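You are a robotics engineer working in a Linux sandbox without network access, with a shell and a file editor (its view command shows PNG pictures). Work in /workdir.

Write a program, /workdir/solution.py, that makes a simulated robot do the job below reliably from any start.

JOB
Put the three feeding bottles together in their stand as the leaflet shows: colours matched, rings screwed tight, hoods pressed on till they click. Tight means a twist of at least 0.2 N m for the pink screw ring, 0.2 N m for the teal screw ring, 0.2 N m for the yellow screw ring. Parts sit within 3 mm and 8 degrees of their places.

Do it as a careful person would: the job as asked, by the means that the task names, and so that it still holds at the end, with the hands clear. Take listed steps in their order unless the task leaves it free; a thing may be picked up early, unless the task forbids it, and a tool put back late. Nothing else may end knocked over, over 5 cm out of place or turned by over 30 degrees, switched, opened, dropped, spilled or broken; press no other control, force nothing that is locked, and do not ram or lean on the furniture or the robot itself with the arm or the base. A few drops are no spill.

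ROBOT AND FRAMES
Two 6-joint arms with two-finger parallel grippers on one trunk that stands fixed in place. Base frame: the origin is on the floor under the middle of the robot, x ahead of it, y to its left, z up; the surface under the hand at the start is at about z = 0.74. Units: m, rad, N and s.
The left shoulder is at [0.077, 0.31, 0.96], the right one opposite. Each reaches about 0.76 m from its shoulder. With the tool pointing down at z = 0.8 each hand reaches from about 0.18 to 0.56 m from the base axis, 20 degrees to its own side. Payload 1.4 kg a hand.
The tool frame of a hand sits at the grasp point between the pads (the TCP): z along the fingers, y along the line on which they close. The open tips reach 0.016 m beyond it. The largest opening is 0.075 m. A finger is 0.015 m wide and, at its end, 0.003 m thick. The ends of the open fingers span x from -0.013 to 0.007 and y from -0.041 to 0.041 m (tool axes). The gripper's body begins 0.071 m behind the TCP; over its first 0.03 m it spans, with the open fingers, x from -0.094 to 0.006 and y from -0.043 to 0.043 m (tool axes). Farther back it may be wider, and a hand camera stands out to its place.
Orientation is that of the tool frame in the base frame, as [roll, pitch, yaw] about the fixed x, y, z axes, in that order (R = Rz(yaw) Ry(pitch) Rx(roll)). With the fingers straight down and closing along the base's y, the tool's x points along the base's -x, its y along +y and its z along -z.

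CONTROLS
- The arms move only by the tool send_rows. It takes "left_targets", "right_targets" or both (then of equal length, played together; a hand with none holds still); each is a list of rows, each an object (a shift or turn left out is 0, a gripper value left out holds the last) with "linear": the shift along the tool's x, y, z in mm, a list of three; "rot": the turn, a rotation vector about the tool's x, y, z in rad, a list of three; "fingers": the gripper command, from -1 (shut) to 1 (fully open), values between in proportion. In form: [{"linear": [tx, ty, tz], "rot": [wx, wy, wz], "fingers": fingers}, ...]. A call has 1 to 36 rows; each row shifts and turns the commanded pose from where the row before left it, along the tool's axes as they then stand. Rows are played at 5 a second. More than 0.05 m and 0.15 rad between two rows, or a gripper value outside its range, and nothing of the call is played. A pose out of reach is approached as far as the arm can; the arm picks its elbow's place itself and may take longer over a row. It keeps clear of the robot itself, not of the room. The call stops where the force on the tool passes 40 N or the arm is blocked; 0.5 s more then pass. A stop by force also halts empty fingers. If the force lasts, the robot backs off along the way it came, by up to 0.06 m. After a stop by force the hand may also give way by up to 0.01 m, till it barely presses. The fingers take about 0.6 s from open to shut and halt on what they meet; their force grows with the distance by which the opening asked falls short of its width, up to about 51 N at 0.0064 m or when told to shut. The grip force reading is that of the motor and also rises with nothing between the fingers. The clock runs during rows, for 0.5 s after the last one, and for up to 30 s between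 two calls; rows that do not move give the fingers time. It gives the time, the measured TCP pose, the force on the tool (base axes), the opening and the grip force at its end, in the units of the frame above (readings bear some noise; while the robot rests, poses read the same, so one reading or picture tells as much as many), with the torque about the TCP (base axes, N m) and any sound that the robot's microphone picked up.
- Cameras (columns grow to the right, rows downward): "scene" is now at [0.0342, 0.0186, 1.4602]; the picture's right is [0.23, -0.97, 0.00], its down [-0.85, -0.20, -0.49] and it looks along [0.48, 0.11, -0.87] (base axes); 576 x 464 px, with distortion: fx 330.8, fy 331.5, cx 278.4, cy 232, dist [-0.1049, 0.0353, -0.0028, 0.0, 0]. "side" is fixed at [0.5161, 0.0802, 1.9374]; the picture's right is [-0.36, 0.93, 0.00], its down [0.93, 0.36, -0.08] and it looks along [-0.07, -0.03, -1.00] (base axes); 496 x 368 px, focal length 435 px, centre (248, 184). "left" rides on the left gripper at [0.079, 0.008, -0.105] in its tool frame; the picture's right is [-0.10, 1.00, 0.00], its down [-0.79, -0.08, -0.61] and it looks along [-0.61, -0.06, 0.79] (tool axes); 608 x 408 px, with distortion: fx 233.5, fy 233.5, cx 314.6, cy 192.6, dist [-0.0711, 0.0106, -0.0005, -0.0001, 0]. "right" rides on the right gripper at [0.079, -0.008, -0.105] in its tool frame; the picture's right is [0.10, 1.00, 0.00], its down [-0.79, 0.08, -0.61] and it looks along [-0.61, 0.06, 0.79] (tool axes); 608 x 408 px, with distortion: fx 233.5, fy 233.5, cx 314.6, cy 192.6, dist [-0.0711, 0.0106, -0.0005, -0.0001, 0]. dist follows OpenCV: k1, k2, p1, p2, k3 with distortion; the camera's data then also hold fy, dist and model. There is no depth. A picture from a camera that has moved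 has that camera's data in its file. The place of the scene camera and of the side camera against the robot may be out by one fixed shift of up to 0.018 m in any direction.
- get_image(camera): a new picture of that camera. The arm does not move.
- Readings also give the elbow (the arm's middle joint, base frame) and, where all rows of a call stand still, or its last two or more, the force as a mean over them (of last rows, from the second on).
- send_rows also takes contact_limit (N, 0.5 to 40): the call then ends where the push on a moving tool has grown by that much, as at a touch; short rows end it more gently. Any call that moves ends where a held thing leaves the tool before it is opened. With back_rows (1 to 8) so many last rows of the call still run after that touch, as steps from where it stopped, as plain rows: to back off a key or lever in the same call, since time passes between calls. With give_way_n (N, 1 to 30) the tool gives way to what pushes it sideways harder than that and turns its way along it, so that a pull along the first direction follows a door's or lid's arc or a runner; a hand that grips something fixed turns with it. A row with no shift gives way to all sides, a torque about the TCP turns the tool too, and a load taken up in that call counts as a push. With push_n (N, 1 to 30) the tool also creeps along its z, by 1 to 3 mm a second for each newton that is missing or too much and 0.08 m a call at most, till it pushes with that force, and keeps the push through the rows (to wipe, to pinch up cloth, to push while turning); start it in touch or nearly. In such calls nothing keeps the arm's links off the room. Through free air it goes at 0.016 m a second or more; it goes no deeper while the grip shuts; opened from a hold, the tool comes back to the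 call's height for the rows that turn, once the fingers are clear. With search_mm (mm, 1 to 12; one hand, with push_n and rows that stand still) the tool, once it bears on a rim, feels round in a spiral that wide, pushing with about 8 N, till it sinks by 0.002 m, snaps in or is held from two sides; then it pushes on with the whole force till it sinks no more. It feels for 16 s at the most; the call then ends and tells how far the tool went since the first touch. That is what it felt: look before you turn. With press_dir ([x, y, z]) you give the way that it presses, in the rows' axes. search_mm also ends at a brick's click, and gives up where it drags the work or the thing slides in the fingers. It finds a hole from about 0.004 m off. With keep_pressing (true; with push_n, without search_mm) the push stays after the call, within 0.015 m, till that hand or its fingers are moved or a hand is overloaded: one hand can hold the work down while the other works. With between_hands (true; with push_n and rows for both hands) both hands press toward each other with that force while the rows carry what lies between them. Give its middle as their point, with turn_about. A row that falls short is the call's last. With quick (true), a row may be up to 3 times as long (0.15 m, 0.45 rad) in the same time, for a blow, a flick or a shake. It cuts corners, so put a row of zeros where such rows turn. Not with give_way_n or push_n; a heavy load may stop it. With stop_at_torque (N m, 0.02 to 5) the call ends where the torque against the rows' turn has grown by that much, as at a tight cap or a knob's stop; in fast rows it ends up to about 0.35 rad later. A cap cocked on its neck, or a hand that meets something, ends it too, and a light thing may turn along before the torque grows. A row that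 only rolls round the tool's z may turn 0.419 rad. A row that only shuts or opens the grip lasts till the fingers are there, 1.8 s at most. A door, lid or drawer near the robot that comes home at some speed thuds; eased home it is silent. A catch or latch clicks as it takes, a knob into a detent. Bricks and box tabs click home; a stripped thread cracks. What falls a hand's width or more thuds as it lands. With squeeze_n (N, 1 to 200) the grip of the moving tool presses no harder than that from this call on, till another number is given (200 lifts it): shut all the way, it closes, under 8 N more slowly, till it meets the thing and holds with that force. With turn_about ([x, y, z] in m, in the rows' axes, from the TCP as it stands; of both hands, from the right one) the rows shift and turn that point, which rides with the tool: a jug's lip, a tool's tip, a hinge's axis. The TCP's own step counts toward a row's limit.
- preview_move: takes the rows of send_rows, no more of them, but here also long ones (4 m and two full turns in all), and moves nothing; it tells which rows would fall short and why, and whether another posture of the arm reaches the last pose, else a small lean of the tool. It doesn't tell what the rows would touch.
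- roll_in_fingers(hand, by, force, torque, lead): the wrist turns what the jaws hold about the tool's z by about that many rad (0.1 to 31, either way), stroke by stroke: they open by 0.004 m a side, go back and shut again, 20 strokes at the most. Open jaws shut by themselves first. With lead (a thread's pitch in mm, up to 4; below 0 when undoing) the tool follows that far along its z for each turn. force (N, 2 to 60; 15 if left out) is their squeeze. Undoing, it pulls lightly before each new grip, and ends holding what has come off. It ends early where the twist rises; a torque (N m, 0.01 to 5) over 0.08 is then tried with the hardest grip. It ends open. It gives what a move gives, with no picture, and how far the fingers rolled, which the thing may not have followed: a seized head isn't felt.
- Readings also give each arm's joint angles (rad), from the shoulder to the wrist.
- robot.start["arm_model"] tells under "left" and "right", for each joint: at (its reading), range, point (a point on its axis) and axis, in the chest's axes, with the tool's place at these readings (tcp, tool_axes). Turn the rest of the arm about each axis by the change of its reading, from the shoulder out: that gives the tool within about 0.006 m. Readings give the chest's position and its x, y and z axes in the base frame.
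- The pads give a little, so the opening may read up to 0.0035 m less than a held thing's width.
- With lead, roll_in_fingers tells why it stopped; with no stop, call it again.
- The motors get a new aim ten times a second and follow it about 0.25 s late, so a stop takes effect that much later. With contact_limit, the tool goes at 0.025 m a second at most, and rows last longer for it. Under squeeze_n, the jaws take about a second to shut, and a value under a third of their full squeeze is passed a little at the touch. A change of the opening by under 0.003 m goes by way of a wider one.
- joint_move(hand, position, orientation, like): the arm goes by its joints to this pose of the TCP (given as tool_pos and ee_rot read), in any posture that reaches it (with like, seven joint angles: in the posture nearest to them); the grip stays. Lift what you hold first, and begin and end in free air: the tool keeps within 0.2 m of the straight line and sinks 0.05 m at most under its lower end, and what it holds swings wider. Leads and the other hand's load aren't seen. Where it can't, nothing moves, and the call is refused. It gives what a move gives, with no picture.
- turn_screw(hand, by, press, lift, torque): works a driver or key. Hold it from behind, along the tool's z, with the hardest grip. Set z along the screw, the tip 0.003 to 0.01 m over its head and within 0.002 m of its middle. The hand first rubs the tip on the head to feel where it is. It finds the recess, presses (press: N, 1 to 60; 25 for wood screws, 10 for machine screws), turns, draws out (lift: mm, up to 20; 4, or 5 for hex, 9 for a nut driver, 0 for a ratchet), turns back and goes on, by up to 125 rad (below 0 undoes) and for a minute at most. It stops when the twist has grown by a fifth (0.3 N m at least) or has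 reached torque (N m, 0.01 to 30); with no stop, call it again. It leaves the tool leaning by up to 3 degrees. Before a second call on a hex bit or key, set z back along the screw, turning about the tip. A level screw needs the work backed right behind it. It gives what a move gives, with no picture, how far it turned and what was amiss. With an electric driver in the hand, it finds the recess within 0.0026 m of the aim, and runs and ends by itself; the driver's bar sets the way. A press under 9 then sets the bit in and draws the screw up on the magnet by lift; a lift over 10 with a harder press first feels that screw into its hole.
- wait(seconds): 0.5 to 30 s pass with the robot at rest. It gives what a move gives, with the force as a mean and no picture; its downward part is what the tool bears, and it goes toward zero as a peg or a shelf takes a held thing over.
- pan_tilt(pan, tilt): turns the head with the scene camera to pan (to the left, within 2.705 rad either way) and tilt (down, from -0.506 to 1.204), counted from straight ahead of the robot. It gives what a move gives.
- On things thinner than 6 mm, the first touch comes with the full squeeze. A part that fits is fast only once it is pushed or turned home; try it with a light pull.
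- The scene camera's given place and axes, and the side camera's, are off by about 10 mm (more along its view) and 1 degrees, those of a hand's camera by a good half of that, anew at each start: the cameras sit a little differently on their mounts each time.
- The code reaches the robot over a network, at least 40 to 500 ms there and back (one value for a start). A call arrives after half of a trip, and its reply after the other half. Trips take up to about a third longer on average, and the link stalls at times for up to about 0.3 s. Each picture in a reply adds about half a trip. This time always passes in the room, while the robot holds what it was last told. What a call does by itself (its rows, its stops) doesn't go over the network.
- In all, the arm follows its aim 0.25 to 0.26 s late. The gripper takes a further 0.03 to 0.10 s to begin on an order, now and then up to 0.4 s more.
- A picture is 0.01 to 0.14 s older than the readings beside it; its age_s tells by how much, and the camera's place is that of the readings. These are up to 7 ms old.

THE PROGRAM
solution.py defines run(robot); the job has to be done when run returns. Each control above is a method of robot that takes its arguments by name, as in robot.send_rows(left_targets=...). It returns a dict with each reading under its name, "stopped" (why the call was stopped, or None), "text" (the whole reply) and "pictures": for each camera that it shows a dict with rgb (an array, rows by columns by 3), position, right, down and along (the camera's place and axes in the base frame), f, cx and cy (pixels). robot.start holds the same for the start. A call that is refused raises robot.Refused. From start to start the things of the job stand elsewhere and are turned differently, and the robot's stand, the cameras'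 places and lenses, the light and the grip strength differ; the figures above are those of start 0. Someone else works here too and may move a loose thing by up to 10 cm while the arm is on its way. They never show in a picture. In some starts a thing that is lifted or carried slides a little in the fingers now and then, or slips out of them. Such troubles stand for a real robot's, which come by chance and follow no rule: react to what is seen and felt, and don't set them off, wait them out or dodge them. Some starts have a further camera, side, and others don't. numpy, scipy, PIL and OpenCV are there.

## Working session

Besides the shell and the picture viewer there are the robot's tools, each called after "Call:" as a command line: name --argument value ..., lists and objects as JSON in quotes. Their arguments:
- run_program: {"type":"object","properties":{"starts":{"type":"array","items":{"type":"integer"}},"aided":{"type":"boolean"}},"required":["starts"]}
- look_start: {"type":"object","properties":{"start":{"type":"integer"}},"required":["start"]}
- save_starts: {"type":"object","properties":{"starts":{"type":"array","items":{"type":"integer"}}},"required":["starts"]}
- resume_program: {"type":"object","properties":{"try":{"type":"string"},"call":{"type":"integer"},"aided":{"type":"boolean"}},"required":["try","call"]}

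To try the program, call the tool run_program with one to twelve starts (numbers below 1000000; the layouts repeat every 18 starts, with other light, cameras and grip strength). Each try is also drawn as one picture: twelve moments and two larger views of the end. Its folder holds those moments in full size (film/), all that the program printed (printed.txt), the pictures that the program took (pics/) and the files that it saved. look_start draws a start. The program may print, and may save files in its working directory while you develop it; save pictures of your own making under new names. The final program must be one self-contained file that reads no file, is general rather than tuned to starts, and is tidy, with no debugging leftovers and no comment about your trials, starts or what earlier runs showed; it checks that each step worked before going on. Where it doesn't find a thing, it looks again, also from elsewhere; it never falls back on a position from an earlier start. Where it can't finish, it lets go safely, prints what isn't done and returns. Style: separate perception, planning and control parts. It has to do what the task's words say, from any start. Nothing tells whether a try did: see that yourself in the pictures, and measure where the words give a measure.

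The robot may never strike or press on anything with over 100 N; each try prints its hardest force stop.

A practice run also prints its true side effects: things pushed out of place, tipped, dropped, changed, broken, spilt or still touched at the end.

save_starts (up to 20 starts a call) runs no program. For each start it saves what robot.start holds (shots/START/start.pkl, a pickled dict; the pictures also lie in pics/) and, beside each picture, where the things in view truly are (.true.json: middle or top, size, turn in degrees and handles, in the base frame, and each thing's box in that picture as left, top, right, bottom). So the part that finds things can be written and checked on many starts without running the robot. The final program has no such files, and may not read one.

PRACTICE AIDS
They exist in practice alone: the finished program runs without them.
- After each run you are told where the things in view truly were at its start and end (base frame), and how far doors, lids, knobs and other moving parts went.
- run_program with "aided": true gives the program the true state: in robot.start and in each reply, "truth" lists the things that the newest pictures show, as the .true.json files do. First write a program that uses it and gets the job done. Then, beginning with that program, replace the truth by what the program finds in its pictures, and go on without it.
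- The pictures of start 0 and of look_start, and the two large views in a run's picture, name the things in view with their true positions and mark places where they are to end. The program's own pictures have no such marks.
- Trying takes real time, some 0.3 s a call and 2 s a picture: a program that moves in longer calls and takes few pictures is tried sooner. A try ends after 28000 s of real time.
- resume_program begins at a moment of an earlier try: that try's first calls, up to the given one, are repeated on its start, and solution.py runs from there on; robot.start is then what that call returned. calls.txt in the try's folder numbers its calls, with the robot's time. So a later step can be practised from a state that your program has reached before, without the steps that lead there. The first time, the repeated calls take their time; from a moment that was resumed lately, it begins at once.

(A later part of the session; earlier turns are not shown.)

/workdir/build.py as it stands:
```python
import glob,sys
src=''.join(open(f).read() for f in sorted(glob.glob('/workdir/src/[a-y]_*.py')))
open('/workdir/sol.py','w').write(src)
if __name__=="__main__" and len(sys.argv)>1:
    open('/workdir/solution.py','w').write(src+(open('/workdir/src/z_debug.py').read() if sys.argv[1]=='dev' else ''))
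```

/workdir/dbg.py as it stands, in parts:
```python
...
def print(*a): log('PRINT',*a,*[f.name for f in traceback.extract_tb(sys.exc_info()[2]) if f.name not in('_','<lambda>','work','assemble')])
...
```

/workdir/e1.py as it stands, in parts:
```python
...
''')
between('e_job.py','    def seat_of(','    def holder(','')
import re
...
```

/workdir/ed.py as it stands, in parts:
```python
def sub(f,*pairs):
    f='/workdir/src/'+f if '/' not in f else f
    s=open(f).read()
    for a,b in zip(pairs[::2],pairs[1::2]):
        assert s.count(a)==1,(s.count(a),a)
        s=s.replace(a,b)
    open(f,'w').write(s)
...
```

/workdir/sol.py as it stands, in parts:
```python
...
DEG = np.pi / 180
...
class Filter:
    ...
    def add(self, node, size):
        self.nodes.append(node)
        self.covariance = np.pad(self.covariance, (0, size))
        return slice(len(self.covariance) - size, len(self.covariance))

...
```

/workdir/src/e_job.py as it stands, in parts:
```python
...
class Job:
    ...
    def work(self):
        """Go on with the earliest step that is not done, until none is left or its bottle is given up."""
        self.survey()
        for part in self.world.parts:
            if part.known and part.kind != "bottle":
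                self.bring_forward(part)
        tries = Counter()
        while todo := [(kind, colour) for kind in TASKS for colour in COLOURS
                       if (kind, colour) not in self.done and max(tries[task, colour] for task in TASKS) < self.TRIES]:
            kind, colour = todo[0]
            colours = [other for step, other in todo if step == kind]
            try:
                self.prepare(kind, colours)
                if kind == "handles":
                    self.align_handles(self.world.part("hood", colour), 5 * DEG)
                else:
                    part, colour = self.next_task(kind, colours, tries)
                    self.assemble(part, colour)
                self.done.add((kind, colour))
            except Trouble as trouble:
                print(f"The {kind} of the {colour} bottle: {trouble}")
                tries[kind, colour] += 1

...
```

```bash
cd /workdir; cat ed.py | head -20; python3 - <<'E'
from ed import *
sub('e_job.py','''                self.done.add((kind, colour))
''','''                self.done.add((kind, colour))
                note = f", {self.turned[colour] / DEG:.0f} degrees down its thread" if kind == "ring" else ""
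                print(f"The {kind} of the {colour} bottle: done{note}")
''')
E
grep -n "done{note}" src/e_job.py; cat sm.sh; python3 build.py dev; cat cfg.json; ls STOP; cp -r src src_049
```

```text
def sub(f,*pairs):
    f='/workdir/src/'+f if '/' not in f else f
    s=open(f).read()
    for a,b in zip(pairs[::2],pairs[1::2]):
        assert s.count(a)==1,(s.count(a),a)
        s=s.replace(a,b)
    open(f,'w').write(s)
def between(f,a,b,new):
    f='/workdir/src/'+f
    s=open(f).read();assert s.count(a)==1,(s.count(a),a);i=s.index(a);j=s.index(b,i+1) if b else len(s)
    open(f,'w').write(s[:i]+new+s[j:])
523:                print(f"The {kind} of the {colour} bottle: done{note}")
#!/bin/bash
# summary of a batch
for d in $(ls -d runs/$1_start* | sort -V); do echo "== ${d#runs/} $(tail -1 $d/log.txt | cut -c1-30)"; grep -E "${2:-PRINT|CRASH|Error|FIND|ASKEW}" $d/log.txt | sed -E 's/ t[0-9]+ c[0-9]+ +/ /; s/ +/ /g; s/\[ /[/g; s/PRINT //; s/The (\w+) of the (\w+) bottle/\2 \1/' | uniq | cut -c1-${3:-120} | head -${4:-14}; done
{"tries":8,"calls":1700}
ls: cannot access 'STOP': No such file or directory
```

```bash
cd /workdir; sed -i 's/\$d\/log.txt | sed -E/$d\/log.txt | grep -v ": done" | sed -E/' sm.sh; cat sm.sh | tail -1 | cut -c1-260
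```

```text
for d in $(ls -d runs/$1_start* | sort -V); do echo "== ${d#runs/} $(tail -1 $d/log.txt | cut -c1-30)"; grep -E "${2:-PRINT|CRASH|Error|FIND|ASKEW}" $d/log.txt | grep -v ": done" | sed -E 's/ t[0-9]+ c[0-9]+ +/ /; s/ +/ /g; s/\[ /[/g; s/PRINT //; s/The (\w+) o
```

Call:
run_program --starts '[114,115,116,117,118,119,120,121,122,123,124,125]' --aided true

```text
start 114: the program ran to its end; ended at 1491 s after 750 calls; force stops 0; side effects: none; picture: runs/049_start114/film.png
truly, at the start (base frame, m): white bottle stand middle [0.385, 0.135, 0.754], turned -89.0 degrees; pink feeding bottle middle [0.421, 0.397, 0.806], turned -92.0 degrees; pink handle collar middle [0.575, 0.198, 0.767], turned -83.0 degrees; vent straw middle [0.484, 0.106, 0.753], turned -146.0 degrees; teat middle [0.502, -0.059, 0.76], turned -107.0 degrees; teal feeding bottle middle [0.626, 0.401, 0.802], turned 79.0 degrees; teal handle collar middle [0.277, 0.466, 0.769], turned 105.0 degrees; vent straw middle [0.625, -0.378, 0.753], turned 164.0 degrees; teat middle [0.399, -0.258, 0.764], turned -124.0 degrees; yellow feeding bottle middle [0.558, 0.312, 0.802], turned -94.0 degrees; yellow handle collar middle [0.59, 0.519, 0.769], turned -37.0 degrees; vent straw middle [0.463, -0.385, 0.753], turned -84.0 degrees; teat middle [0.332, -0.466, 0.76], turned 94.0 degrees; pink screw ring middle [0.501, -0.182, 0.754], turned 161.0 degrees; pink teat hood middle [0.278, -0.034, 0.766], turned 91.0 degrees; teal screw ring middle [0.285, 0.056, 0.75], turned 97.0 degrees
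truly, at the end (base frame, m): white bottle stand middle [0.385, 0.135, 0.754], turned -89.0 degrees; pink feeding bottle middle [0.387, 0.259, 0.808], turned -115.0 degrees; pink handle collar middle [0.387, 0.259, 0.825], turned 90.0 degrees; vent straw middle [0.387, 0.259, 0.841], turned 4.0 degrees; teat middle [0.387, 0.259, 0.892], turned -25.0 degrees; teal feeding bottle middle [0.389, 0.134, 0.808], turned 38.0 degrees; teal handle collar middle [0.388, 0.134, 0.825], turned -89.0 degrees; vent straw middle [0.388, 0.135, 0.841], turned -21.0 degrees; teat middle [0.39, 0.01, 0.892], turned -30.0 degrees; yellow feeding bottle middle [0.39, 0.01, 0.808], turned -139.0 degrees; yellow handle collar middle [0.39, 0.01, 0.825], turned -89.0 degrees; vent straw middle [0.391, 0.01, 0.841], turned -170.0 degrees; teat middle [0.388, 0.134, 0.892], turned -144.0 degrees; pink screw ring middle [0.387, 0.259, 0.867], turned 40.0 degrees; pink teat hood middle [0.387, 0.259, 0.898], turned 143.0 degrees; teal screw ring middle [0.389, 0.134, 0.867], turned -88.0 degrees

start 115: the program ran to its end; ended at 1945 s after 994 calls; force stops 0; side effects: none; picture: runs/049_start115/film.png
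truly, at the start (base frame, m): white bottle stand middle [0.586, 0.133, 0.754], turned -93.0 degrees; pink feeding bottle middle [0.477, 0.413, 0.806], turned -90.0 degrees; pink handle collar middle [0.5, 0.586, 0.761], turned -51.0 degrees; vent straw middle [0.376, 0.08, 0.753], turned -39.0 degrees; teat middle [0.492, -0.033, 0.76], turned 90.0 degrees; teal feeding bottle middle [0.467, 0.184, 0.802], turned 20.0 degrees; teal handle collar middle [0.348, 0.202, 0.767], turned -121.0 degrees; vent straw middle [0.701, -0.359, 0.753], turned -137.0 degrees; teat middle [0.36, -0.024, 0.76], turned 88.0 degrees; yellow feeding bottle middle [0.449, 0.266, 0.802], turned 85.0 degrees; yellow handle collar middle [0.72, 0.491, 0.767], turned -140.0 degrees; vent straw middle [0.373, -0.216, 0.758], turned 126.0 degrees; teat middle [0.474, -0.214, 0.764], turned -160.0 degrees; pink screw ring middle [0.472, -0.407, 0.75], turned 180.0 degrees; pink teat hood middle [0.72, -0.139, 0.766], turned -69.0 degrees; teal screw ring middle [0.362, -0.135, 0.754], turned -90.0 degrees
truly, at the end (base frame, m): white bottle stand middle [0.586, 0.133, 0.754], turned -92.0 degrees; pink feeding bottle middle [0.595, 0.258, 0.808], turned -104.0 degrees; pink handle collar middle [0.594, 0.258, 0.825], turned -93.0 degrees; vent straw middle [0.594, 0.258, 0.841], turned 81.0 degrees; teat middle [0.589, 0.133, 0.892], turned 109.0 degrees; teal feeding bottle middle [0.589, 0.133, 0.808], turned 53.0 degrees; teal handle collar middle [0.589, 0.133, 0.825], turned -93.0 degrees; vent straw middle [0.589, 0.133, 0.841], turned 53.0 degrees; teat middle [0.594, 0.259, 0.892], turned 123.0 degrees; yellow feeding bottle middle [0.584, 0.008, 0.808], turned 58.0 degrees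; yellow handle collar middle [0.583, 0.009, 0.825], turned 88.0 degrees; vent straw middle [0.584, 0.008, 0.841], turned 109.0 degrees; teat middle [0.584, 0.008, 0.892], turned -155.0 degrees; pink screw ring middle [0.595, 0.258, 0.867], turned 21.0 degrees; pink teat hood middle [0.595, 0.258, 0.898], turned -5.0 degrees; teal screw ring middle [0.589, 0.133, 0.867], turned 112.0 degrees

start 116: the program ran to its end; ended at 1690 s after 780 calls; force stops 0; side effects: none; picture: runs/049_start116/film.png
truly, at the start (base frame, m): white bottle stand middle [0.549, 0.138, 0.754], turned -89.0 degrees; pink feeding bottle middle [0.53, 0.39, 0.806], turned -90.0 degrees; pink handle collar middle [0.643, 0.568, 0.769], turned -141.0 degrees; vent straw middle [0.721, -0.315, 0.753], turned 29.0 degrees; teat middle [0.405, 0.018, 0.76], turned 17.0 degrees; teal feeding bottle middle [0.436, 0.451, 0.806], turned 128.0 degrees; teal handle collar middle [0.789, 0.441, 0.767], turned 157.0 degrees; vent straw middle [0.681, -0.21, 0.756], turned 73.0 degrees; teat middle [0.338, -0.199, 0.76], turned -174.0 degrees; yellow feeding bottle middle [0.448, 0.27, 0.802], turned 164.0 degrees; yellow handle collar middle [0.53, 0.507, 0.775], turned -90.0 degrees; vent straw middle [0.602, -0.256, 0.757], turned -63.0 degrees; teat middle [0.492, -0.311, 0.764], turned -90.0 degrees; pink screw ring middle [0.412, -0.311, 0.754], turned -90.0 degrees; pink teat hood middle [0.409, -0.405, 0.766], turned -121.0 degrees; teal screw ring middle [0.404, 0.13, 0.75], turned 173.0 degrees
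truly, at the end (base frame, m): white bottle stand middle [0.548, 0.138, 0.754], turned -89.0 degrees; pink feeding bottle middle [0.55, 0.263, 0.808], turned -105.0 degrees; pink handle collar middle [0.55, 0.263, 0.825], turned 90.0 degrees; vent straw middle [0.553, 0.013, 0.841], turned 49.0 degrees; teat middle [0.549, 0.263, 0.892], turned 46.0 degrees; teal feeding bottle middle [0.552, 0.137, 0.808], turned 91.0 degrees; teal handle collar middle [0.794, 0.451, 0.755], turned 157.0 degrees; vent straw middle [0.681, -0.21, 0.756], turned 73.0 degrees; teat middle [0.553, 0.013, 0.892], turned -165.0 degrees; yellow feeding bottle middle [0.554, 0.013, 0.808], turned 139.0 degrees; yellow handle collar middle [0.553, 0.013, 0.825], turned 91.0 degrees; vent straw middle [0.549, 0.262, 0.841], turned 99.0 degrees; teat middle [0.492, -0.311, 0.764], turned -90.0 degrees; pink screw ring middle [0.55, 0.263, 0.867], turned 165.0 degrees; pink teat hood middle [0.55, 0.263, 0.898], turned 22.0 degrees; teal screw ring middle [0.404, 0.13, 0.75], turned 173.0 degrees

start 117: the program ran to its end; ended at 2310 s after 1076 calls; force stops 0; side effects: none; picture: runs/049_start117/film.png
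truly, at the start (base frame, m): white bottle stand middle [0.555, 0.125, 0.754], turned -90.0 degrees; pink feeding bottle middle [0.786, 0.408, 0.802], turned -12.0 degrees; pink handle collar middle [0.679, 0.586, 0.767], turned 121.0 degrees; vent straw middle [0.609, -0.118, 0.761], turned -9.0 degrees; teat middle [0.341, 0.158, 0.76], turned 45.0 degrees; teal feeding bottle middle [0.647, 0.28, 0.802], turned 5.0 degrees; teal handle collar middle [0.415, 0.585, 0.769], turned 86.0 degrees; vent straw middle [0.742, -0.203, 0.753], turned 161.0 degrees; teat middle [0.615, -0.415, 0.76], turned 90.0 degrees; yellow feeding bottle middle [0.447, 0.18, 0.802], turned 137.0 degrees; yellow handle collar middle [0.53, 0.507, 0.775], turned -90.0 degrees; vent straw middle [0.475, -0.151, 0.757], turned 6.0 degrees; teat middle [0.508, -0.417, 0.76], turned 73.0 degrees; pink screw ring middle [0.427, -0.02, 0.75], turned 135.0 degrees; pink teat hood middle [0.435, -0.44, 0.766], turned -86.0 degrees; teal screw ring middle [0.412, -0.135, 0.754], turned -90.0 degrees
truly, at the end (base frame, m): white bottle stand middle [0.558, 0.124, 0.754], turned -91.0 degrees; pink feeding bottle middle [0.565, 0.249, 0.808], turned -12.0 degrees; pink handle collar middle [0.565, 0.249, 0.825], turned -93.0 degrees; vent straw middle [0.564, 0.249, 0.841], turned 94.0 degrees; teat middle [0.564, 0.249, 0.892], turned 69.0 degrees; teal feeding bottle middle [0.561, 0.124, 0.808], turned -14.0 degrees; teal handle collar middle [0.561, 0.123, 0.825], turned -92.0 degrees; vent straw middle [0.561, 0.124, 0.841], turned 177.0 degrees; teat middle [0.558, -0.001, 0.892], turned 126.0 degrees; yellow feeding bottle middle [0.559, -0.001, 0.808], turned 119.0 degrees; yellow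 handle collar middle [0.558, 0.0, 0.825], turned -92.0 degrees; vent straw middle [0.558, -0.001, 0.841], turned 119.0 degrees; teat middle [0.561, 0.124, 0.892], turned -176.0 degrees; pink screw ring middle [0.565, 0.249, 0.867], turned -22.0 degrees; pink teat hood middle [0.565, 0.249, 0.898], turned -7.0 degrees; teal screw ring middle [0.561, 0.124, 0.867], turned 119.0 degrees

start 118: the program ran to its end; ended at 1696 s after 815 calls; force stops 0; side effects: none; picture: runs/049_start118/film.png
truly, at the start (base frame, m): white bottle stand middle [0.37, 0.21, 0.754], turned -19.0 degrees; pink feeding bottle middle [0.38, 0.49, 0.806], turned -90.0 degrees; pink handle collar middle [0.526, 0.63, 0.769], turned -36.0 degrees; vent straw middle [0.318, 0.044, 0.753], turned -104.0 degrees; teat middle [0.577, -0.351, 0.76], turned 124.0 degrees; teal feeding bottle middle [0.485, 0.357, 0.802], turned -83.0 degrees; teal handle collar middle [0.246, 0.668, 0.767], turned 54.0 degrees; vent straw middle [0.477, 0.032, 0.758], turned 150.0 degrees; teat middle [0.429, -0.347, 0.76], turned -90.0 degrees; yellow feeding bottle middle [0.332, 0.366, 0.802], turned -121.0 degrees; yellow handle collar middle [0.38, 0.607, 0.775], turned -90.0 degrees; vent straw middle [0.529, -0.13, 0.76], turned 3.0 degrees; teat middle [0.342, -0.211, 0.764], turned -90.0 degrees; pink screw ring middle [0.262, -0.211, 0.754], turned -90.0 degrees; pink teat hood middle [0.701, -0.047, 0.766], turned -74.0 degrees; teal screw ring middle [0.388, 0.045, 0.75], turned 180.0 degrees
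truly, at the end (base frame, m): white bottle stand middle [0.37, 0.21, 0.754], turned -19.0 degrees; pink feeding bottle middle [0.254, 0.255, 0.808], turned -141.0 degrees; pink handle collar middle [0.254, 0.256, 0.825], turned -20.0 degrees; vent straw middle [0.254, 0.255, 0.841], turned 146.0 degrees; teat middle [0.489, 0.172, 0.892], turned -166.0 degrees; teal feeding bottle middle [0.371, 0.214, 0.808], turned -109.0 degrees; teal handle collar middle [0.371, 0.213, 0.825], turned -20.0 degrees; vent straw middle [0.371, 0.214, 0.841], turned 119.0 degrees; teat middle [0.254, 0.255, 0.892], turned -20.0 degrees; yellow feeding bottle middle [0.489, 0.172, 0.808], turned -146.0 degrees; yellow handle collar middle [0.489, 0.172, 0.825], turned 161.0 degrees; vent straw middle [0.489, 0.172, 0.841], turned -164.0 degrees; teat middle [0.371, 0.214, 0.892], turned -55.0 degrees; pink screw ring middle [0.254, 0.255, 0.867], turned -66.0 degrees; pink teat hood middle [0.254, 0.255, 0.898], turned 12.0 degrees; teal screw ring middle [0.371, 0.214, 0.867], turned 61.0 degrees

start 119: the program ran to its end; ended at 1834 s after 833 calls; force stops 0; side effects: none; picture: runs/049_start119/film.png
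truly, at the start (base frame, m): white bottle stand middle [0.478, 0.187, 0.754], turned 101.0 degrees; pink feeding bottle middle [0.45, 0.5, 0.806], turned -178.0 degrees; pink handle collar middle [0.435, 0.609, 0.771], turned 177.0 degrees; vent straw middle [0.342, -0.075, 0.761], turned -13.0 degrees; teat middle [0.298, -0.352, 0.76], turned -88.0 degrees; teal feeding bottle middle [0.285, 0.322, 0.802], turned -11.0 degrees; teal handle collar middle [0.303, 0.623, 0.769], turned -32.0 degrees; vent straw middle [0.556, -0.14, 0.755], turned -103.0 degrees; teat middle [0.627, -0.291, 0.76], turned 122.0 degrees; yellow feeding bottle middle [0.284, 0.225, 0.802], turned 40.0 degrees; yellow handle collar middle [0.683, 0.469, 0.767], turned 79.0 degrees; vent straw middle [0.474, -0.365, 0.753], turned 179.0 degrees; teat middle [0.361, 0.038, 0.76], turned -104.0 degrees; pink screw ring middle [0.262, -0.261, 0.754], turned -90.0 degrees; pink teat hood middle [0.421, -0.173, 0.77], turned -90.0 degrees; teal screw ring middle [0.274, 0.064, 0.75], turned -4.0 degrees
truly, at the end (base frame, m): white bottle stand middle [0.479, 0.187, 0.754], turned 100.0 degrees; pink feeding bottle middle [0.498, 0.063, 0.808], turned 131.0 degrees; pink handle collar middle [0.497, 0.063, 0.825], turned 99.0 degrees; vent straw middle [0.498, 0.063, 0.841], turned 50.0 degrees; teat middle [0.498, 0.063, 0.892], turned 1.0 degrees; teal feeding bottle middle [0.475, 0.187, 0.808], turned -37.0 degrees; teal handle collar middle [0.474, 0.187, 0.825], turned -80.0 degrees; vent straw middle [0.475, 0.187, 0.841], turned 48.0 degrees; teat middle [0.475, 0.187, 0.892], turned 148.0 degrees; yellow feeding bottle middle [0.451, 0.309, 0.808], turned 74.0 degrees;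 yellow handle collar middle [0.451, 0.308, 0.825], turned 99.0 degrees; vent straw middle [0.451, 0.309, 0.841], turned 144.0 degrees; teat middle [0.451, 0.309, 0.892], turned -48.0 degrees; pink screw ring middle [0.498, 0.063, 0.867], turned -178.0 degrees; pink teat hood middle [0.498, 0.063, 0.898], turned -64.0 degrees; teal screw ring middle [0.475, 0.187, 0.867], turned -160.0 degrees

start 120: the program ran to its end; ended at 1772 s after 878 calls; force stops 1, the hardest at 40 N; side effects: none; picture: runs/049_start120/film.png
truly, at the start (base frame, m): white bottle stand middle [0.455, 0.175, 0.754], turned -90.0 degrees; pink feeding bottle middle [0.282, 0.344, 0.802], turned 118.0 degrees; pink handle collar middle [0.54, 0.456, 0.76], turned -1.0 degrees; vent straw middle [0.342, -0.062, 0.757], turned 83.0 degrees; teat middle [0.546, 0.061, 0.76], turned -41.0 degrees; teal feeding bottle middle [0.266, 0.256, 0.802], turned -11.0 degrees; teal handle collar middle [0.282, 0.622, 0.756], turned 148.0 degrees; vent straw middle [0.369, -0.311, 0.758], turned 55.0 degrees; teat middle [0.656, -0.195, 0.76], turned 107.0 degrees; yellow feeding bottle middle [0.367, 0.362, 0.802], turned -80.0 degrees; yellow handle collar middle [0.43, 0.557, 0.775], turned -90.0 degrees; vent straw middle [0.51, -0.359, 0.753], turned -112.0 degrees; teat middle [0.71, -0.336, 0.76], turned 34.0 degrees; pink screw ring middle [0.312, -0.261, 0.754], turned -90.0 degrees; pink teat hood middle [0.471, -0.173, 0.77], turned -90.0 degrees; teal screw ring middle [0.33, 0.086, 0.75], turned -56.0 degrees
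truly, at the end (base frame, m): white bottle stand middle [0.455, 0.175, 0.754], turned -90.0 degrees; pink feeding bottle middle [0.459, 0.299, 0.808], turned 87.0 degrees; pink handle collar middle [0.459, 0.3, 0.825], turned 90.0 degrees; vent straw middle [0.458, 0.175, 0.841], turned 110.0 degrees; teat middle [0.458, 0.3, 0.892], turned -43.0 degrees; teal feeding bottle middle [0.458, 0.175, 0.808], turned -13.0 degrees; teal handle collar middle [0.458, 0.175, 0.825], turned 89.0 degrees; vent straw middle [0.458, 0.3, 0.841], turned 145.0 degrees; teat middle [0.458, 0.05, 0.892], turned 82.0 degrees; yellow feeding bottle middle [0.458, 0.05, 0.808], turned -114.0 degrees; yellow handle collar middle [0.458, 0.05, 0.825], turned 90.0 degrees; vent straw middle [0.458, 0.05, 0.841], turned -178.0 degrees; teat middle [0.458, 0.175, 0.892], turned 40.0 degrees; pink screw ring middle [0.459, 0.299, 0.867], turned 139.0 degrees; pink teat hood middle [0.459, 0.299, 0.898], turned -46.0 degrees; teal screw ring middle [0.458, 0.175, 0.867], turned 106.0 degrees

start 121: the program ran to its end; ended at 2094 s after 933 calls; force stops 0; side effects: none; picture: runs/049_start121/film.png
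truly, at the start (base frame, m): white bottle stand middle [0.505, 0.125, 0.754], turned -90.0 degrees; pink feeding bottle middle [0.39, 0.243, 0.802], turned 143.0 degrees; pink handle collar middle [0.572, 0.507, 0.775], turned -90.0 degrees; vent straw middle [0.599, 0.124, 0.753], turned -40.0 degrees; teat middle [0.416, -0.039, 0.76], turned 61.0 degrees; teal feeding bottle middle [0.682, 0.498, 0.802], turned -68.0 degrees; teal handle collar middle [0.343, 0.371, 0.769], turned 53.0 degrees; vent straw middle [0.569, -0.195, 0.757], turned -24.0 degrees; teat middle [0.436, -0.192, 0.764], turned 26.0 degrees; yellow feeding bottle middle [0.616, 0.302, 0.802], turned 145.0 degrees; yellow handle collar middle [0.48, 0.507, 0.775], turned -90.0 degrees; vent straw middle [0.581, -0.075, 0.758], turned 159.0 degrees; teat middle [0.405, -0.461, 0.76], turned 175.0 degrees; pink screw ring middle [0.362, -0.311, 0.754], turned -90.0 degrees; pink teat hood middle [0.667, -0.405, 0.766], turned 178.0 degrees; teal screw ring middle [0.343, 0.117, 0.75], turned -93.0 degrees
truly, at the end (base frame, m): white bottle stand middle [0.511, 0.122, 0.754], turned -90.0 degrees; pink feeding bottle middle [0.515, 0.247, 0.808], turned 142.0 degrees; pink handle collar middle [0.515, 0.247, 0.825], turned -90.0 degrees; vent straw middle [0.514, 0.247, 0.841], turned 66.0 degrees; teat middle [0.514, 0.247, 0.892], turned 123.0 degrees; teal feeding bottle middle [0.515, 0.122, 0.808], turned -113.0 degrees; teal handle collar middle [0.514, 0.122, 0.825], turned -90.0 degrees; vent straw middle [0.515, -0.003, 0.841], turned 44.0 degrees; teat middle [0.514, 0.122, 0.892], turned 74.0 degrees; yellow feeding bottle middle [0.515, -0.004, 0.808], turned 116.0 degrees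; yellow handle collar middle [0.514, -0.003, 0.825], turned 90.0 degrees; vent straw middle [0.514, 0.122, 0.841], turned 114.0 degrees; teat middle [0.515, -0.003, 0.892], turned -80.0 degrees; pink screw ring middle [0.515, 0.247, 0.867], turned 171.0 degrees; pink teat hood middle [0.515, 0.247, 0.898], turned -100.0 degrees; teal screw ring middle [0.515, 0.122, 0.867], turned 86.0 degrees

start 122: the program ran to its end; ended at 1829 s after 844 calls; force stops 0; side effects: none; picture: runs/049_start122/film.png
truly, at the start (base frame, m): white bottle stand middle [0.455, 0.125, 0.754], turned -90.0 degrees; pink feeding bottle middle [0.644, 0.374, 0.802], turned 0.0 degrees; pink handle collar middle [0.522, 0.507, 0.775], turned -90.0 degrees; vent straw middle [0.336, -0.011, 0.753], turned -149.0 degrees; teat middle [0.554, -0.017, 0.76], turned 16.0 degrees; teal feeding bottle middle [0.522, 0.39, 0.806], turned -90.0 degrees; teal handle collar middle [0.325, 0.181, 0.767], turned -43.0 degrees; vent straw middle [0.641, -0.27, 0.753], turned -147.0 degrees; teat middle [0.392, -0.223, 0.764], turned -90.0 degrees; yellow feeding bottle middle [0.353, 0.448, 0.806], turned 101.0 degrees; yellow handle collar middle [0.272, 0.419, 0.767], turned 95.0 degrees; vent straw middle [0.529, -0.387, 0.753], turned -61.0 degrees; teat middle [0.697, -0.321, 0.76], turned -131.0 degrees; pink screw ring middle [0.428, -0.398, 0.75], turned -156.0 degrees; pink teat hood middle [0.643, -0.171, 0.766], turned 26.0 degrees; teal screw ring middle [0.257, -0.05, 0.75], turned 91.0 degrees
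truly, at the end (base frame, m): white bottle stand middle [0.455, 0.125, 0.754], turned -90.0 degrees; pink feeding bottle middle [0.459, 0.249, 0.808], turned 30.0 degrees; pink handle collar middle [0.458, 0.249, 0.825], turned 90.0 degrees; vent straw middle [0.458, 0.124, 0.841], turned 121.0 degrees; teat middle [0.46, -0.001, 0.892], turned -26.0 degrees; teal feeding bottle middle [0.458, 0.124, 0.808], turned -120.0 degrees; teal handle collar middle [0.458, 0.124, 0.825], turned -90.0 degrees; vent straw middle [0.459, 0.248, 0.841], turned 180.0 degrees; teat middle [0.459, 0.249, 0.892], turned -45.0 degrees; yellow feeding bottle middle [0.459, 0.0, 0.808], turned 31.0 degrees; yellow handle collar middle [0.459, 0.0, 0.825], turned -91.0 degrees; teat middle [0.458, 0.124, 0.892], turned -119.0 degrees; pink screw ring middle [0.459, 0.249, 0.867], turned 155.0 degrees; pink teat hood middle [0.459, 0.249, 0.898], turned 74.0 degrees; teal screw ring middle [0.458, 0.124, 0.867], turned -50.0 degrees; teal teat hood middle [0.458, 0.124, 0.898], turned 177.0 degrees

start 123: the program ran to its end; ended at 1685 s after 789 calls; force stops 0; side effects: none; picture: runs/049_start123/film.png
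truly, at the start (base frame, m): white bottle stand middle [0.455, 0.175, 0.754], turned -90.0 degrees; pink feeding bottle middle [0.43, 0.44, 0.806], turned -90.0 degrees; pink handle collar middle [0.574, 0.624, 0.767], turned -50.0 degrees; vent straw middle [0.477, -0.323, 0.753], turned 66.0 degrees; teat middle [0.748, -0.087, 0.76], turned 116.0 degrees; teal feeding bottle middle [0.331, 0.304, 0.802], turned -161.0 degrees; teal handle collar middle [0.413, 0.627, 0.769], turned -105.0 degrees; vent straw middle [0.288, 0.004, 0.753], turned -76.0 degrees; teat middle [0.412, -0.173, 0.764], turned -90.0 degrees; yellow feeding bottle middle [0.338, 0.44, 0.806], turned -90.0 degrees; yellow handle collar middle [0.555, 0.34, 0.767], turned 91.0 degrees; vent straw middle [0.755, -0.111, 0.753], turned -110.0 degrees; teat middle [0.241, -0.266, 0.76], turned -122.0 degrees; pink screw ring middle [0.291, -0.375, 0.75], turned -5.0 degrees; pink teat hood middle [0.491, -0.173, 0.77], turned -90.0 degrees; teal screw ring middle [0.302, 0.178, 0.75], turned 10.0 degrees
truly, at the end (base frame, m): white bottle stand middle [0.455, 0.175, 0.754], turned -90.0 degrees; pink feeding bottle middle [0.459, 0.3, 0.808], turned -110.0 degrees; pink handle collar middle [0.458, 0.3, 0.825], turned -90.0 degrees; teat middle [0.458, 0.3, 0.892], turned 136.0 degrees; teal feeding bottle middle [0.458, 0.175, 0.808], turned 178.0 degrees; teal handle collar middle [0.459, 0.175, 0.825], turned 88.0 degrees; vent straw middle [0.457, 0.05, 0.841], turned -141.0 degrees; teat middle [0.457, 0.05, 0.892], turned -63.0 degrees; yellow feeding bottle middle [0.458, 0.049, 0.808], turned -119.0 degrees; yellow handle collar middle [0.458, 0.05, 0.825], turned -89.0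 degrees; vent straw middle [0.458, 0.3, 0.841], turned 51.0 degrees; teat middle [0.458, 0.175, 0.892], turned -62.0 degrees; pink screw ring middle [0.459, 0.3, 0.867], turned -92.0 degrees; pink teat hood middle [0.459, 0.3, 0.898], turned -45.0 degrees; teal screw ring middle [0.458, 0.175, 0.867], turned -163.0 degrees; teal teat hood middle [0.458, 0.175, 0.898], turned 98.0 degrees

start 124: the program ran to its end; ended at 1947 s after 966 calls; force stops 0; side effects: none; picture: runs/049_start124/film.png
truly, at the start (base frame, m): white bottle stand middle [0.521, 0.068, 0.754], turned -95.0 degrees; pink feeding bottle middle [0.405, 0.243, 0.802], turned -84.0 degrees; pink handle collar middle [0.701, 0.417, 0.769], turned -6.0 degrees; vent straw middle [0.634, 0.026, 0.753], turned 86.0 degrees; teat middle [0.413, -0.106, 0.76], turned 6.0 degrees; teal feeding bottle middle [0.349, 0.421, 0.802], turned -9.0 degrees; teal handle collar middle [0.436, 0.462, 0.775], turned -90.0 degrees; vent straw middle [0.671, -0.439, 0.753], turned -56.0 degrees; teat middle [0.506, -0.457, 0.76], turned -68.0 degrees; yellow feeding bottle middle [0.379, 0.149, 0.802], turned -67.0 degrees; yellow handle collar middle [0.528, 0.462, 0.775], turned -90.0 degrees; vent straw middle [0.71, -0.403, 0.753], turned -75.0 degrees; teat middle [0.739, -0.248, 0.76], turned 112.0 degrees; pink screw ring middle [0.382, -0.433, 0.75], turned -16.0 degrees; pink teat hood middle [0.571, -0.273, 0.77], turned -90.0 degrees; teal screw ring middle [0.398, -0.033, 0.75], turned -11.0 degrees
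truly, at the end (base frame, m): white bottle stand middle [0.52, 0.068, 0.754], turned -95.0 degrees; pink feeding bottle middle [0.535, 0.192, 0.808], turned -120.0 degrees; pink handle collar middle [0.535, 0.192, 0.825], turned -95.0 degrees; vent straw middle [0.534, 0.193, 0.841], turned 91.0 degrees; teat middle [0.534, 0.193, 0.892], turned 66.0 degrees; teal feeding bottle middle [0.524, 0.068, 0.808], turned -63.0 degrees; teal handle collar middle [0.524, 0.068, 0.825], turned -96.0 degrees; vent straw middle [0.512, -0.057, 0.841], turned 28.0 degrees; teat middle [0.512, -0.057, 0.892], turned -20.0 degrees; yellow feeding bottle middle [0.513, -0.057, 0.808], turned -88.0 degrees; yellow handle collar middle [0.512, -0.057, 0.825], turned 85.0 degrees; vent straw middle [0.524, 0.067, 0.841], turned -165.0 degrees; teat middle [0.524, 0.068, 0.892], turned 157.0 degrees; pink screw ring middle [0.535, 0.192, 0.867], turned -58.0 degrees; pink teat hood middle [0.535, 0.192, 0.898], turned -28.0 degrees; teal screw ring middle [0.524, 0.068, 0.867], turned -176.0 degrees

start 125: the program ran to its end; ended at 2093 s after 853 calls; force stops 0; side effects: none; picture: runs/049_start125/film.png
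truly, at the start (base frame, m): white bottle stand middle [0.494, 0.15, 0.754], turned -91.0 degrees; pink feeding bottle middle [0.593, 0.139, 0.802], turned -82.0 degrees; pink handle collar middle [0.658, 0.567, 0.756], turned -26.0 degrees; vent straw middle [0.554, -0.098, 0.758], turned 2.0 degrees; teat middle [0.712, -0.357, 0.76], turned 121.0 degrees; teal feeding bottle middle [0.626, 0.3, 0.802], turned -124.0 degrees; teal handle collar middle [0.325, 0.587, 0.767], turned -164.0 degrees; vent straw middle [0.675, -0.212, 0.753], turned 164.0 degrees; teat middle [0.309, -0.034, 0.76], turned 101.0 degrees; yellow feeding bottle middle [0.37, 0.178, 0.802], turned 159.0 degrees; yellow handle collar middle [0.529, 0.579, 0.769], turned 93.0 degrees; vent straw middle [0.56, -0.426, 0.753], turned 154.0 degrees; teat middle [0.442, -0.311, 0.764], turned -90.0 degrees; pink screw ring middle [0.38, -0.408, 0.75], turned 163.0 degrees; pink teat hood middle [0.554, -0.275, 0.77], turned 159.0 degrees; teal screw ring middle [0.449, -0.13, 0.754], turned 22.0 degrees
truly, at the end (base frame, m): white bottle stand middle [0.494, 0.15, 0.754], turned -91.0 degrees; pink feeding bottle middle [0.501, 0.275, 0.808], turned -69.0 degrees; pink handle collar middle [0.5, 0.275, 0.825], turned -91.0 degrees; vent straw middle [0.5, 0.275, 0.841], turned 111.0 degrees; teat middle [0.498, 0.151, 0.892], turned 153.0 degrees; teal feeding bottle middle [0.498, 0.15, 0.808], turned -146.0 degrees; teal handle collar middle [0.497, 0.15, 0.825], turned 88.0 degrees; vent straw middle [0.498, 0.151, 0.841], turned 149.0 degrees; teat middle [0.5, 0.275, 0.892], turned 122.0 degrees; yellow feeding bottle middle [0.494, 0.025, 0.808], turned 150.0 degrees; yellow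 handle collar middle [0.494, 0.025, 0.825], turned -91.0 degrees; vent straw middle [0.494, 0.025, 0.841], turned 149.0 degrees; teat middle [0.494, 0.024, 0.892], turned 0.0 degrees; pink screw ring middle [0.501, 0.275, 0.867], turned 108.0 degrees; pink teat hood middle [0.501, 0.275, 0.898], turned -90.0 degrees; teal screw ring middle [0.498, 0.15, 0.867], turned -117.0 degrees
```

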